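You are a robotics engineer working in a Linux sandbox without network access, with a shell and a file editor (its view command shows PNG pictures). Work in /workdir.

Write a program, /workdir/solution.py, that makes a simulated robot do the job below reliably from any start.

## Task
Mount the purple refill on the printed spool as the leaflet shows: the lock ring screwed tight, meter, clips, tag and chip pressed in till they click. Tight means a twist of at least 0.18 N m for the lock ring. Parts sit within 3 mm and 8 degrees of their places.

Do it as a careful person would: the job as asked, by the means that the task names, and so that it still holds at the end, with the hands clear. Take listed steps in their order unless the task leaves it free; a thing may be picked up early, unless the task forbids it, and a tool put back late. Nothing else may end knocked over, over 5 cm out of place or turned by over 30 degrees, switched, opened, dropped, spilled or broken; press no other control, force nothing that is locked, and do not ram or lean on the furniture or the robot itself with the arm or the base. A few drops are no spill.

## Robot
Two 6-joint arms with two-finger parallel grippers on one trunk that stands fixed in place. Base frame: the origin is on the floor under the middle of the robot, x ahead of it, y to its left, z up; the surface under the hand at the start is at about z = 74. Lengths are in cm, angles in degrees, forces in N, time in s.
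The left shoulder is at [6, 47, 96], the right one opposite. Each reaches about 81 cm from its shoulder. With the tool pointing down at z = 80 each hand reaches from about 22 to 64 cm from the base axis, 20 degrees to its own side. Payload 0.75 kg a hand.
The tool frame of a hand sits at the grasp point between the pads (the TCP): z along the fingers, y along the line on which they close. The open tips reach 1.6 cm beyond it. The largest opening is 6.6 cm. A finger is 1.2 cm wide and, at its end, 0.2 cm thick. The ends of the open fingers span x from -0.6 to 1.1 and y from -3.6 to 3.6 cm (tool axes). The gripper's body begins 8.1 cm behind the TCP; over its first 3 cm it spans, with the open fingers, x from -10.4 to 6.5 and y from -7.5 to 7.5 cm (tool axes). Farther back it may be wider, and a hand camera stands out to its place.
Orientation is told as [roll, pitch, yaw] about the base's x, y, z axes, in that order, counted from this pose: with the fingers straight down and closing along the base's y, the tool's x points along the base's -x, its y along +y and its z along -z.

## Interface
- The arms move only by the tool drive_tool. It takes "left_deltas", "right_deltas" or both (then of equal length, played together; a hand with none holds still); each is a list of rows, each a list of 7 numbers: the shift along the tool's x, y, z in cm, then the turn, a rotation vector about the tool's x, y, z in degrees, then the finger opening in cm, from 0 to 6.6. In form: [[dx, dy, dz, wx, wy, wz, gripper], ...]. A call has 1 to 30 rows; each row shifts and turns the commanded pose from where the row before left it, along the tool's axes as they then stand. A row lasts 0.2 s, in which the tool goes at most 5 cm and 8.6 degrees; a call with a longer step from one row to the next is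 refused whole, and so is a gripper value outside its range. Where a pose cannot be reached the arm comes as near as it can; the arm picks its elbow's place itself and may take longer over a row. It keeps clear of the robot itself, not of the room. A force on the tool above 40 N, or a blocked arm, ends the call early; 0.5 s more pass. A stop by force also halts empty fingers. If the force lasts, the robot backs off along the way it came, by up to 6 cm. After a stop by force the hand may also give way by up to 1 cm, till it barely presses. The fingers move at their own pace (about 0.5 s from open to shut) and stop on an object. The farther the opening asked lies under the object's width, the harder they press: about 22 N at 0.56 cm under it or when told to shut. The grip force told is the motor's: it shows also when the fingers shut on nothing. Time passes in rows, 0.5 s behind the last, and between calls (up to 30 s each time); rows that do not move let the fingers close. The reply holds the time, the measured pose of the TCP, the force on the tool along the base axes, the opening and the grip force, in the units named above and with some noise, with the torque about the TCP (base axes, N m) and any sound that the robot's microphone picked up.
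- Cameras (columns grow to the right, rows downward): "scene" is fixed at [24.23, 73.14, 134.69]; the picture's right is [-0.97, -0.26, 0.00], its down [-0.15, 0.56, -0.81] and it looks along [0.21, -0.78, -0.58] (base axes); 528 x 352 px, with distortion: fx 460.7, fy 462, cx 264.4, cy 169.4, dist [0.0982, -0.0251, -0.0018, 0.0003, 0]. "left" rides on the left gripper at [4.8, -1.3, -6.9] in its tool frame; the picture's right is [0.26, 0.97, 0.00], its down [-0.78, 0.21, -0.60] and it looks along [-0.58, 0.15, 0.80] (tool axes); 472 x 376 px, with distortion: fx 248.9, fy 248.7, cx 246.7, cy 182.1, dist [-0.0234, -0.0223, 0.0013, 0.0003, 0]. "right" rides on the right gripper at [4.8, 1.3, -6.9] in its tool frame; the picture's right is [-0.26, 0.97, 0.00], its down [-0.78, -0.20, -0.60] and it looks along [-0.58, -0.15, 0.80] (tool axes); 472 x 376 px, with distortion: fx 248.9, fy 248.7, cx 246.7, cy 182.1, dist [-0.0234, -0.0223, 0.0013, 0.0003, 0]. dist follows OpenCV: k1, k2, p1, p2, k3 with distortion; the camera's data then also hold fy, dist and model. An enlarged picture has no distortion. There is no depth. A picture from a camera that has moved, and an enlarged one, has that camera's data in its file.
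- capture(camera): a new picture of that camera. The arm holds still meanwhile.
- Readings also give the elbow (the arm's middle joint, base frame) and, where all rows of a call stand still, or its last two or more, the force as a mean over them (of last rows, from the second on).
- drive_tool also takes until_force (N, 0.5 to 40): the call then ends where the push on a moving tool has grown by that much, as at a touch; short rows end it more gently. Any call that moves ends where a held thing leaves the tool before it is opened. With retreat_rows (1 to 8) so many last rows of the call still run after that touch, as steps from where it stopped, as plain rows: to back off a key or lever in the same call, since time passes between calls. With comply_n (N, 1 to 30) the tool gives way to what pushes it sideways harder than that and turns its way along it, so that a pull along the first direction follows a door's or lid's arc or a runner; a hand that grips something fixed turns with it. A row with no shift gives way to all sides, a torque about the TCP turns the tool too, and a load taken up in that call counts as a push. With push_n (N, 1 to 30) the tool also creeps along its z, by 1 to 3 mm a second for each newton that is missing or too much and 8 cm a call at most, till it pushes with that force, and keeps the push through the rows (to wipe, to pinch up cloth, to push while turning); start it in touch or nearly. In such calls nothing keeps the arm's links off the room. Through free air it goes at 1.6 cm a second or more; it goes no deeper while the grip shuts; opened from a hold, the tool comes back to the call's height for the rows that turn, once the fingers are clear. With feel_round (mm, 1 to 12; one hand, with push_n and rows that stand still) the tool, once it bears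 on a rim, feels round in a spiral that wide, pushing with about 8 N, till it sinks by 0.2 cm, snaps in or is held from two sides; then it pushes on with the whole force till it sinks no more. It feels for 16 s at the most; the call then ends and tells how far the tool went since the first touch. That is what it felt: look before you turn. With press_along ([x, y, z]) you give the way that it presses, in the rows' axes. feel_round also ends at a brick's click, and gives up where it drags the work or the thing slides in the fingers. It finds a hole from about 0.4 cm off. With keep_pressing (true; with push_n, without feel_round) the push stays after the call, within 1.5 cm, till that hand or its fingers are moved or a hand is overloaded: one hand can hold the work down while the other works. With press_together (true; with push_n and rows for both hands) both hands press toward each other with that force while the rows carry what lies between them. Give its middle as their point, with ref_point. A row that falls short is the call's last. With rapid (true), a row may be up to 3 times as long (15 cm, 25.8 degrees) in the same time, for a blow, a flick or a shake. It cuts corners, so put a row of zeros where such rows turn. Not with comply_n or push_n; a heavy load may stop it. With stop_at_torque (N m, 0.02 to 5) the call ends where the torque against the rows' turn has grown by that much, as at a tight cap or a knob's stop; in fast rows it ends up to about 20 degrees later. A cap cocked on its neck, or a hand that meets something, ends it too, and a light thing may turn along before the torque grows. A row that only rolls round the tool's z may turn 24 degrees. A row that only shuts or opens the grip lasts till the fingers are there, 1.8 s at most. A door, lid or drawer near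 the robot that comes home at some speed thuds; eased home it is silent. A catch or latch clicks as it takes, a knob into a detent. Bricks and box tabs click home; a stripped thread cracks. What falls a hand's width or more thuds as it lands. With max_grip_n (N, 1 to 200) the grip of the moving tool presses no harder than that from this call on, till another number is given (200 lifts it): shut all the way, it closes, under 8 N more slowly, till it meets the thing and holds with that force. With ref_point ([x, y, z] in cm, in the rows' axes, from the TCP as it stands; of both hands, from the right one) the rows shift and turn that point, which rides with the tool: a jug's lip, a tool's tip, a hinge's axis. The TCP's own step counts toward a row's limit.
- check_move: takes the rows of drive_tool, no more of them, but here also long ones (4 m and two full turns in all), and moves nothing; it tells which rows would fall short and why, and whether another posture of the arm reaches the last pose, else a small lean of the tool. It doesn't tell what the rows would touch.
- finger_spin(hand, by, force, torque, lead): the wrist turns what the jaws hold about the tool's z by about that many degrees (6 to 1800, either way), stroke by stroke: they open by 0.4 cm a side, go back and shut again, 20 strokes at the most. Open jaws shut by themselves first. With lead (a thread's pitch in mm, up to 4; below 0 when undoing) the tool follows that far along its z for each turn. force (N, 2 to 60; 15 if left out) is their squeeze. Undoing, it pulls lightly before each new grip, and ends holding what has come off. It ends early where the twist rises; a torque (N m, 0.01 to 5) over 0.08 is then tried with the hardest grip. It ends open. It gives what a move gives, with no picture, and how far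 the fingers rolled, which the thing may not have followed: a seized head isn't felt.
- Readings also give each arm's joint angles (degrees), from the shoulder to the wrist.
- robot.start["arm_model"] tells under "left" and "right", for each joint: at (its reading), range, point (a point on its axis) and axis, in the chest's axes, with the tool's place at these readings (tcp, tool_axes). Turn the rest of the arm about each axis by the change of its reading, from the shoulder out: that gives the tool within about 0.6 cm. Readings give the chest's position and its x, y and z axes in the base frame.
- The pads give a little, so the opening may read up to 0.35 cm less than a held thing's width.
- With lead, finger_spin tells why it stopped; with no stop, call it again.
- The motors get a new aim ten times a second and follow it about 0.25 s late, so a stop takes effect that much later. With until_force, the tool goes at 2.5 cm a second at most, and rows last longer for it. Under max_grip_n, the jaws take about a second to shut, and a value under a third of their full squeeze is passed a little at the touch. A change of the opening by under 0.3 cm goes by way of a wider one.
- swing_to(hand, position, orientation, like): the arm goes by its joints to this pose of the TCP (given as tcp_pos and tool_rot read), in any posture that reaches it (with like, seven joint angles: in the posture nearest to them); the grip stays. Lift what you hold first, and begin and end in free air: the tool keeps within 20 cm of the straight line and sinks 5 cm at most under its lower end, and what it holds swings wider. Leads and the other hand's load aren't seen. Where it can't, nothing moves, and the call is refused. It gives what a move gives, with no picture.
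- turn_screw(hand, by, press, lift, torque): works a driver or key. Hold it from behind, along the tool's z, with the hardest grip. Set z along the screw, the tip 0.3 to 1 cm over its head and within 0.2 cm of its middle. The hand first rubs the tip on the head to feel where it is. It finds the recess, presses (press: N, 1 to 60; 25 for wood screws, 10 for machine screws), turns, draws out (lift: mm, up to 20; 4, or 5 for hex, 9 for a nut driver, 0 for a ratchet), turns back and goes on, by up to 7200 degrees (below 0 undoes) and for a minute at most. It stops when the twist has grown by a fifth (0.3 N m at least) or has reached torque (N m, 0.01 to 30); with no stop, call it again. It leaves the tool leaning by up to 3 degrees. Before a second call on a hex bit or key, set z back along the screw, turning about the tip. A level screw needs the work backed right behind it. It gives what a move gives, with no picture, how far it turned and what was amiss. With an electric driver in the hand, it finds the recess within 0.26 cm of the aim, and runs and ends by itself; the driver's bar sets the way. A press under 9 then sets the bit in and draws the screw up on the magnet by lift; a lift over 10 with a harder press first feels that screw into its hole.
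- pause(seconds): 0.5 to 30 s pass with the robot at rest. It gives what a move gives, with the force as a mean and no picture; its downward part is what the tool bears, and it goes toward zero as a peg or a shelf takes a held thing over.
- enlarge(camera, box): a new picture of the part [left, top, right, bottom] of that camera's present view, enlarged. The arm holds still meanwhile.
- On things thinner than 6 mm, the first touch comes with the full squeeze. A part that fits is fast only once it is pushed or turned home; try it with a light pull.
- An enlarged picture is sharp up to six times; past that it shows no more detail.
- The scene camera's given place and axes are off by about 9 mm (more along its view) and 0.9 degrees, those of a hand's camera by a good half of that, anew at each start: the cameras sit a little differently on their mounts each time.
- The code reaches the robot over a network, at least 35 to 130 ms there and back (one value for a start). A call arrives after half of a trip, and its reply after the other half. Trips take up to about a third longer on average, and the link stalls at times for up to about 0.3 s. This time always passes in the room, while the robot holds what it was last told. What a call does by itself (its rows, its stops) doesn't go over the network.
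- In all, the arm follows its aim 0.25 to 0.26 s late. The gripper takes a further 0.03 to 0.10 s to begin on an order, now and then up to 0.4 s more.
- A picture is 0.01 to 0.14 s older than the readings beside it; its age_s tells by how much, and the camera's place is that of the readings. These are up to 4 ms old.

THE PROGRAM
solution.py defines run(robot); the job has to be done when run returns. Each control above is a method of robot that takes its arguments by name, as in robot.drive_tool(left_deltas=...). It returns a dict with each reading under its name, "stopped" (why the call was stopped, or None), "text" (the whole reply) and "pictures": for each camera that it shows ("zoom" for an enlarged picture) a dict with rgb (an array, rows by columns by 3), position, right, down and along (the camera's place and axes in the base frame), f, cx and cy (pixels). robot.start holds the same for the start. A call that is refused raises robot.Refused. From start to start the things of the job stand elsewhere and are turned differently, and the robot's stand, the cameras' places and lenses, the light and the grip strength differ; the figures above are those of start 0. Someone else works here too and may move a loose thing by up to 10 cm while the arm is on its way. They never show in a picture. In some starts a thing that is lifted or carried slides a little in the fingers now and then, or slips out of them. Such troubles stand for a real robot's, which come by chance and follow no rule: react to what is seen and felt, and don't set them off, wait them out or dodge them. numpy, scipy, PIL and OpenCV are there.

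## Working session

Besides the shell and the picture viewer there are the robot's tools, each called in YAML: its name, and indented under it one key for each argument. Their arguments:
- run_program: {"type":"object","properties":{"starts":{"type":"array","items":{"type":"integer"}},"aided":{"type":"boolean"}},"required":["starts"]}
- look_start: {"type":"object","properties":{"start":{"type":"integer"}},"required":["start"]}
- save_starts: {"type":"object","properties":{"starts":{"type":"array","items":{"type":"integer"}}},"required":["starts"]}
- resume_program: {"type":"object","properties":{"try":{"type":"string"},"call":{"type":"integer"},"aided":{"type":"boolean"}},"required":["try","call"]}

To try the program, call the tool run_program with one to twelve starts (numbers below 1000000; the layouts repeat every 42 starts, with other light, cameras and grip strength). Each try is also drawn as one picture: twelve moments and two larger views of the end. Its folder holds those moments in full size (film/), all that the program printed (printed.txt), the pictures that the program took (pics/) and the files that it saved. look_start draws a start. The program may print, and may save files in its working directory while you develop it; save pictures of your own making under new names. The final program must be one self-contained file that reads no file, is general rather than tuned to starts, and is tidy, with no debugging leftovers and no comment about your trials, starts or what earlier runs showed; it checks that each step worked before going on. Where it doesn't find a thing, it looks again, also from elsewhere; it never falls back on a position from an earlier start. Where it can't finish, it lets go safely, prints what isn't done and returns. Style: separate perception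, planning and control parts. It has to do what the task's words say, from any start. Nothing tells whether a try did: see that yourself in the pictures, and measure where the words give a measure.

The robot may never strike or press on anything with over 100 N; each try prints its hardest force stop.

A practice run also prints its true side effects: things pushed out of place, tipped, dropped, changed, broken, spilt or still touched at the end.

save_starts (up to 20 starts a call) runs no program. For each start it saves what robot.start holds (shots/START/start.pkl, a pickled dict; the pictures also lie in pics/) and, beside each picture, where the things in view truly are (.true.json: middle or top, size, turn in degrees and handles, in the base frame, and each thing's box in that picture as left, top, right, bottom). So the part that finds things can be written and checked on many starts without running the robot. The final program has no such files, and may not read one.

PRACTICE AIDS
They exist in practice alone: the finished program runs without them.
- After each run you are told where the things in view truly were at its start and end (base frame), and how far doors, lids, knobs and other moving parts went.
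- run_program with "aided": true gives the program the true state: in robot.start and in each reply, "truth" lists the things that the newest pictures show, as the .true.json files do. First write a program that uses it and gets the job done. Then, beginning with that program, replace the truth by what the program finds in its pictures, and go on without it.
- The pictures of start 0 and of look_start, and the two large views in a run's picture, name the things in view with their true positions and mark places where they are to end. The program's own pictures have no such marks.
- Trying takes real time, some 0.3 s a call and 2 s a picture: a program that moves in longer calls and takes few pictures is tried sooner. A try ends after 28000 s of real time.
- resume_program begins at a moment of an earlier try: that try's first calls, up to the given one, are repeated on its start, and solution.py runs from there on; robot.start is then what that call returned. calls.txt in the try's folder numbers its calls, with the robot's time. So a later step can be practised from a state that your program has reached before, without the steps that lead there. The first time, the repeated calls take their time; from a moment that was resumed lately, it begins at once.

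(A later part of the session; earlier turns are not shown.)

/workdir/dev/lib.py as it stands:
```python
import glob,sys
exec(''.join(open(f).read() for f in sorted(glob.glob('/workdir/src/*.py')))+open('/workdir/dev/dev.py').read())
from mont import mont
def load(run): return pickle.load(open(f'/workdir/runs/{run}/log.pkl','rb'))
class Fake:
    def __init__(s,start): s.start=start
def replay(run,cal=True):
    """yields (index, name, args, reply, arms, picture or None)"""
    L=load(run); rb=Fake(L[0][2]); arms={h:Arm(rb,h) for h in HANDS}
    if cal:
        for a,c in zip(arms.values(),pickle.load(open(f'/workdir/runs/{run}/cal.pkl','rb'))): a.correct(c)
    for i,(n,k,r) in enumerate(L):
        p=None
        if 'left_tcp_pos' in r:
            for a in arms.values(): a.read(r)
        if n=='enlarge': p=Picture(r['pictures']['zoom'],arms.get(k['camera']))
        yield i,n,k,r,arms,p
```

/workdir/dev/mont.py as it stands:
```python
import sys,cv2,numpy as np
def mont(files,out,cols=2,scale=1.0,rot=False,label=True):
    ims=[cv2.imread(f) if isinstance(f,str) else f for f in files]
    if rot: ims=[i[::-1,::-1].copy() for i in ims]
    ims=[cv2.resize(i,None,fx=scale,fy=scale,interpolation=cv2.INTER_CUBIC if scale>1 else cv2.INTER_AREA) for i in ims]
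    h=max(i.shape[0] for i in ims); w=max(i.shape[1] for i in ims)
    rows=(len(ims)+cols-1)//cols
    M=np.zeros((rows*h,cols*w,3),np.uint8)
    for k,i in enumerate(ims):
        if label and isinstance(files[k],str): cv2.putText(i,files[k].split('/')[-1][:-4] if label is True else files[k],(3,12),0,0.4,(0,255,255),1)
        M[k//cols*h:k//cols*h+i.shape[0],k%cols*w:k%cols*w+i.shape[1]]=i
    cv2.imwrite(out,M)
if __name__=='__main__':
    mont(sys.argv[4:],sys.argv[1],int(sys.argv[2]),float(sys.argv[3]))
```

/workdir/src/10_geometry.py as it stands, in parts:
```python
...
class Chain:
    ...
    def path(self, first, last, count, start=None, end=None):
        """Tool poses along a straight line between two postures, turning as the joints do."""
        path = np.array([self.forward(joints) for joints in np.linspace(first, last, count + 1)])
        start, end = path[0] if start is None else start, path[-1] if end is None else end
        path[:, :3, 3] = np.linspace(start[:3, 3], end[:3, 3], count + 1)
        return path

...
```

View /tmp/m.jpg

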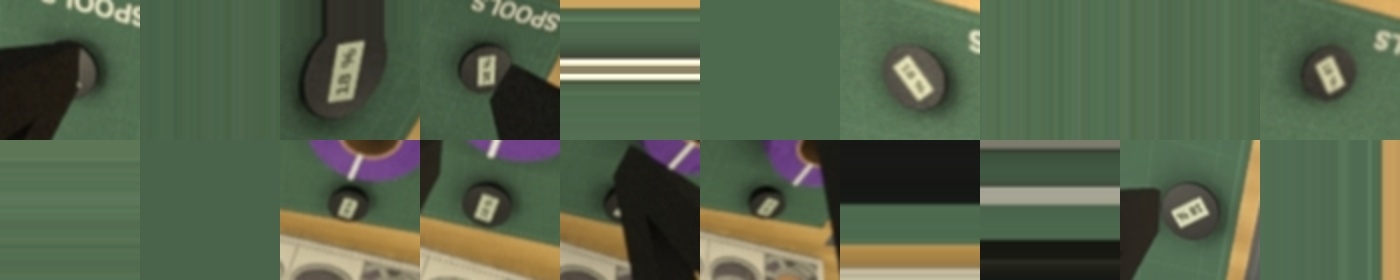

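```bash
cd /workdir/dev && cat > t.py <<'E'
from lib import *
import os
seen=set()
for run in sorted(os.listdir('/workdir/runs')):
    if not os.path.exists(f'/workdir/runs/{run}/log.pkl') or run[:3] not in ('007','008','009','010','011','021','022'): continue
    try: L=load(run)
    except Exception as e: continue
    for n,k,r in L:
        if not isinstance(r,dict): continue
        if n=='check_move' and r['text'][:30] not in seen and len(seen)<5: seen.add(r['text'][:30]); print(run,{a:b for a,b in r.items()})
        if 'heard' in r.get('text','') and 'h' not in seen: seen.add('h'); print(run,n,{a:b for a,b in r.items() if not a.startswith(('left','right','chest','truth','text'))})
L=load('023_start0'); print([ (a,type(b).__name__) for a,b in L[7][2].items()], L[7][2]['text'][-300:]); print(L[0][2]['arm_model']['left']['range'], L[0][2]['arm_model']['right']['axis'], L[0][2]['arm_model']['left']['axis'])
E
python t.py | cut -c1-900; grep -n "  J6\|^  press\|lower\|felt\|reached" ../runs/020_start15/notes.txt | tail -22 | cut -c1-130;  grep -n "^  press\|lower\|felt\|reached\|heard" ../runs/02[12]_start15/notes.txt | cut -c28-150
```

```text
021_start15 drive_tool {'stopped': None, 'time_s': 428.1, 'heard': 'snap', 'pictures': {}}
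[('stopped', 'NoneType'), ('text', 'str'), ('2.27 times; it has an f, cx and cy of its own', 'str'), ('truth', 'list'), ('pictures', 'dict')] 2.27 times; it has an f, cx and cy of its own
[[-175.0, 175.0], [-104.0, 70.0], [0.0, 0.0], [2.0, 178.0], [-175.0, 175.0], [-105.0, 126.0], [-175.0, 175.0]] [[0.0, 0.0, 1.0], [-0.8694, 0.4942, 0.0], [0.0, 0.0, 0.0], [-0.8694, 0.4942, 0.0], [0.4927, 0.8667, 0.078], [-0.8693, 0.4942, -0.0005], [-0.0075, -0.0142, -0.9999]] [[0.0, 0.0, -1.0], [0.7834, 0.6215, 0.0], [0.0, 0.0, 0.0], [0.7834, 0.6215, 0.0], [-0.6215, 0.7834, 0.0057], [0.7834, 0.6215, 0.0011], [0.0078, -0.0117, 0.9999]]
59:  J6 -95 lag -0.16 Tz 0.02 z 81.69 [-2.3  1.8  3.1] 
60:  J6 -124 lag -0.25 Tz 0.03 z 81.64 [-1.9  1.2  3.2] 
61:  J6 -154 lag -0.64 Tz 0.07 z 81.60 [-0.7  0.1  4. ] 
70:  J6 117 lag -2.25 Tz 0.29 z 81.78 [ 1.1 -2.1  9.4] 
71:  J6 87 lag -2.20 Tz 0.29 z 81.77 [ 0.1 -1.3 10.2] 
72:  J6 57 lag -2.20 Tz 0.33 z 81.79 [ 1.9 -2.6 11.4] 
73:  J6 27 lag -2.28 Tz 0.24 z 81.80 [ 0.6 -1.   7.9] 
74:  J6 -3 lag -2.17 Tz 0.27 z 81.79 [ 1.4 -0.8  9.3] 
75:  J6 -33 lag -2.08 Tz 0.29 z 81.79 [ 1.7 -1.4 10.1] 
76:  J6 -63 lag -2.32 Tz 0.32 z 81.79 [ 0.8 -1.1 10.3] 
77:  J6 -93 lag -2.09 Tz 0.30 z 81.74 [ 0.1 -0.4 10.8] 
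78:  J6 -123 lag -2.12 Tz 0.31 z 81.76 [ 1.1  0.3 10.8] 
79:  J6 -153 lag -1.65 Tz 0.24 z 81.72 [ 1.2 -1.  10.2] 
88:  J6 89 lag -2.14 Tz 0.24 z 81.46 [-4.2  1.5  7.5] 
89:  J6 58 lag -1.76 Tz 0.19 z 81.47 [-2.7  1.2  7.6] 
90:  J6 29 lag -1.92 Tz 0.32 z 81.47 [-0.2 -0.7  8.5] 
91:  J6 -1 lag -2.18 Tz 0.27 z 81.47 [-1.9  1.4  8.6] 
92:  J6 -31 lag -1.92 Tz 0.25 z 81.44 [-2.9  0.2  7.3] 
93:  J6 -61 lag -2.09 Tz 0.25 z 81.44 [-0.5 -0.1  9.3] 
94:  J6 -92 lag -1.79 Tz 0.23 z 81.45 [-3.2  1.4  5.4] 
95:  J6 -121 lag -1.97 Tz 0.25 z 81.45 [ 0.5 -0.6 10.1] 
96:  J6 -151 lag -2.19 Tz 0.34 z 81.44 [ 3.  -2.  11.7] 
xt:19:#36 lower 4.1 [-0.01 -0.06  0.11 -0.2   0.04  0.12] [ 0.9 -1.4  1.7]
xt:20:#37 lower 4.0 [ 0.04  0.05 -0.03  0.21 -0.02  0.11] [0.  0.1 1. ]
xt:21:#38 lower 3.267501734320038 [-0.03  0.08 -0.    0.01 -0.22 -0.23] [ 1.1 -0.7  1. ]
xt:22:#39 lower 2.5675017343200377 [-0.04  0.09 -0.09  0.27  0.21 -0.24] [-0.6  0.6  0.7]
xt:23:#40 lower 1.8675017343200375 [ 0.04 -0.02  0.13  0.18 -0.02  0.24] [-0.3 -0.2  1.2]
xt:24:#41 lower 1.1675017343200373 [ 0.05 -0.07  0.06 -0.34  0.05  0.3 ] [ 0.4 -0.3  1.3]
xt:25:#42 lower 0.46750173432003717 [-0.09  0.   -0.09 -0.05 -0.   -0.24] [-0.7 -1.   1.1]
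xt:26:#43 lower 0.2 [-0.11  0.03  0.03  0.05  0.01 -0.24] [-0.5  0.6  0.3]
xt:27:reached 0.23469473483285413
xt:49:#78 lower 0 [ 0.14 -0.02  0.29 -0.06 -0.    0.16] [-0.7 -0.6  0.2]
xt:50:#79 lower -0.4 [ 0.14 -0.06  0.12 -0.24 -0.32  0.22] [ 1.3 -0.4  2.7]
xt:51:#80 lower -0.8 [ 0.06 -0.    0.15 -0.16 -0.19 -0.09] [ 1.6 -0.4  1.4]
xt:53:   #82 drive_tool ['heard: snap']
xt:54:  press 6 h -0.90 [-0.03  0.09 -0.07 -0.08 -0.1 ] [ 3.9 -2.3  8.3]
xt:55:  press 11 h -0.92 [-0.02  0.1  -0.07 -0.09 -0.  ] [ 2.2 -2.  15.2]
xt:56:  press 16 h -0.93 [-0.01  0.1  -0.08 -0.08 -0.1 ] [ 3.3 -2.9 18.7]
xt:57:  press 22 h -0.95 [-0.    0.09 -0.08 -0.08 -0.1 ] [ 5.8 -4.5 26.3]
xt:18:#31 lower 0.53 [ 0.03  0.07 -0.13  0.12  0.12  0.3 ] [-2.7  0.9  1.5]
xt:19:#32 lower 0.1 [0.06 0.05 0.08 0.07 0.02 0.39] [-3.8  1.8  1.7]
xt:20:#33 lower 0 [ 0.15 -0.01  0.15 -0.02 -0.14 -0.01] [-2.3  1.8  3.8]
xt:22:   #35 drive_tool ['heard: snap']
xt:23:  press 6 h 0.01 [ 0.13  0.03 -0.11 -0.29 -0.15] [-1.9  1.1 13.3]
xt:47:#71 lower 0.53 [ 0.04  0.04  0.14  0.09 -0.06 -0.31] [ 0.  -0.2  1.1]
xt:48:#72 lower 0.1 [ 0.01 -0.01  0.04 -0.28 -0.33  0.13] [-0.7 -0.6  2.4]
xt:49:   #73 drive_tool ['heard: snap']
xt:50:#73 lower 0 [-0.02  0.02  0.02 -0.24 -0.02  0.18] [-1.7  1.2  4. ]
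xt:52:  press 6 h -0.00 [-0.02  0.01  0.28 -0.18 -0.06] [-1.1 -0.5 12. ]
xt:53:  press 11 h -0.02 [-0.   -0.01  0.6  -0.44 -0.44] [ 0.6 -2.5 17.8]
xt:54:  press 16 h -0.04 [-0.01 -0.01  0.87 -0.58 -0.64] [ 2.2 -3.1 23.8]
xt:55:  press 22 h -0.06 [ 0.    0.04  1.5  -1.11 -1.01] [ 0.8 -5.5 27.9]
xt:79:#115 lower 0.4 [ 0.02 -0.    0.07  0.21 -0.08 -0.04] [-2.5  0.8  1.1]
xt:80:#116 lower 0.1 [ 0.25 -0.16  0.31 -0.73 -0.37 -0.12] [ 0.6 -0.4  1.9]
xt:81:#117 lower 0 [ 0.3  -0.19  0.34 -0.46 -0.76  0.36] [ 2.  -1.7  6.4]
xt:83:  press 6 h 0.28 [ 0.25 -0.15 -0.45 -0.62  0.27] [ 4.3 -2.8 13.2]
xt:84:   #120 drive_tool ['heard: snap']
xt:85:  press 11 h -0.04 [ 0.03  0.03  0.04 -0.08  0.22] [ 2.3 -2.5 14.7]
xt:109:#154 lower 0.4 [ 0.1  -0.08  0.08 -0.35 -0.42  0.26] [-1.5  0.4  1.2]
xt:110:#155 lower 0.1 [ 0.01 -0.01  0.17 -0.09 -0.1   0.07] [0.1 0.2 1.2]
xt:111:#156 lower 0 [ 0.02 -0.01  0.11 -0.09 -0.09  0.06] [ 0.3 -0.5  3. ]
xt:113:   #158 drive_tool ['heard: snap']
xt:114:  press 6 h -0.01 [ 0.02  0.04 -0.06  0.01 -0.24] [-1.1  0.3 10.6]
```

```bash
cd /workdir && grep -rh "fall short\|check_move" runs/*/printed.txt dev/e*.py dev/n1.py dev/x*.py 2>/dev/null | cut -c1-420 | sort -u | head -8
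```

```text
                    r = robot.r.check_move(**{a.hand + '_deltas': rows})
        print(s.call('check_move',left_deltas=[[-35,-10,10,0,0,0,6.6]])['text'])
left hand would fall short: row 1 (row 1: joint 2 at its end (1 is at the shoulder); short by 15.9 cm and 0.0 degrees; no clear posture reaches the last pose from here)
```

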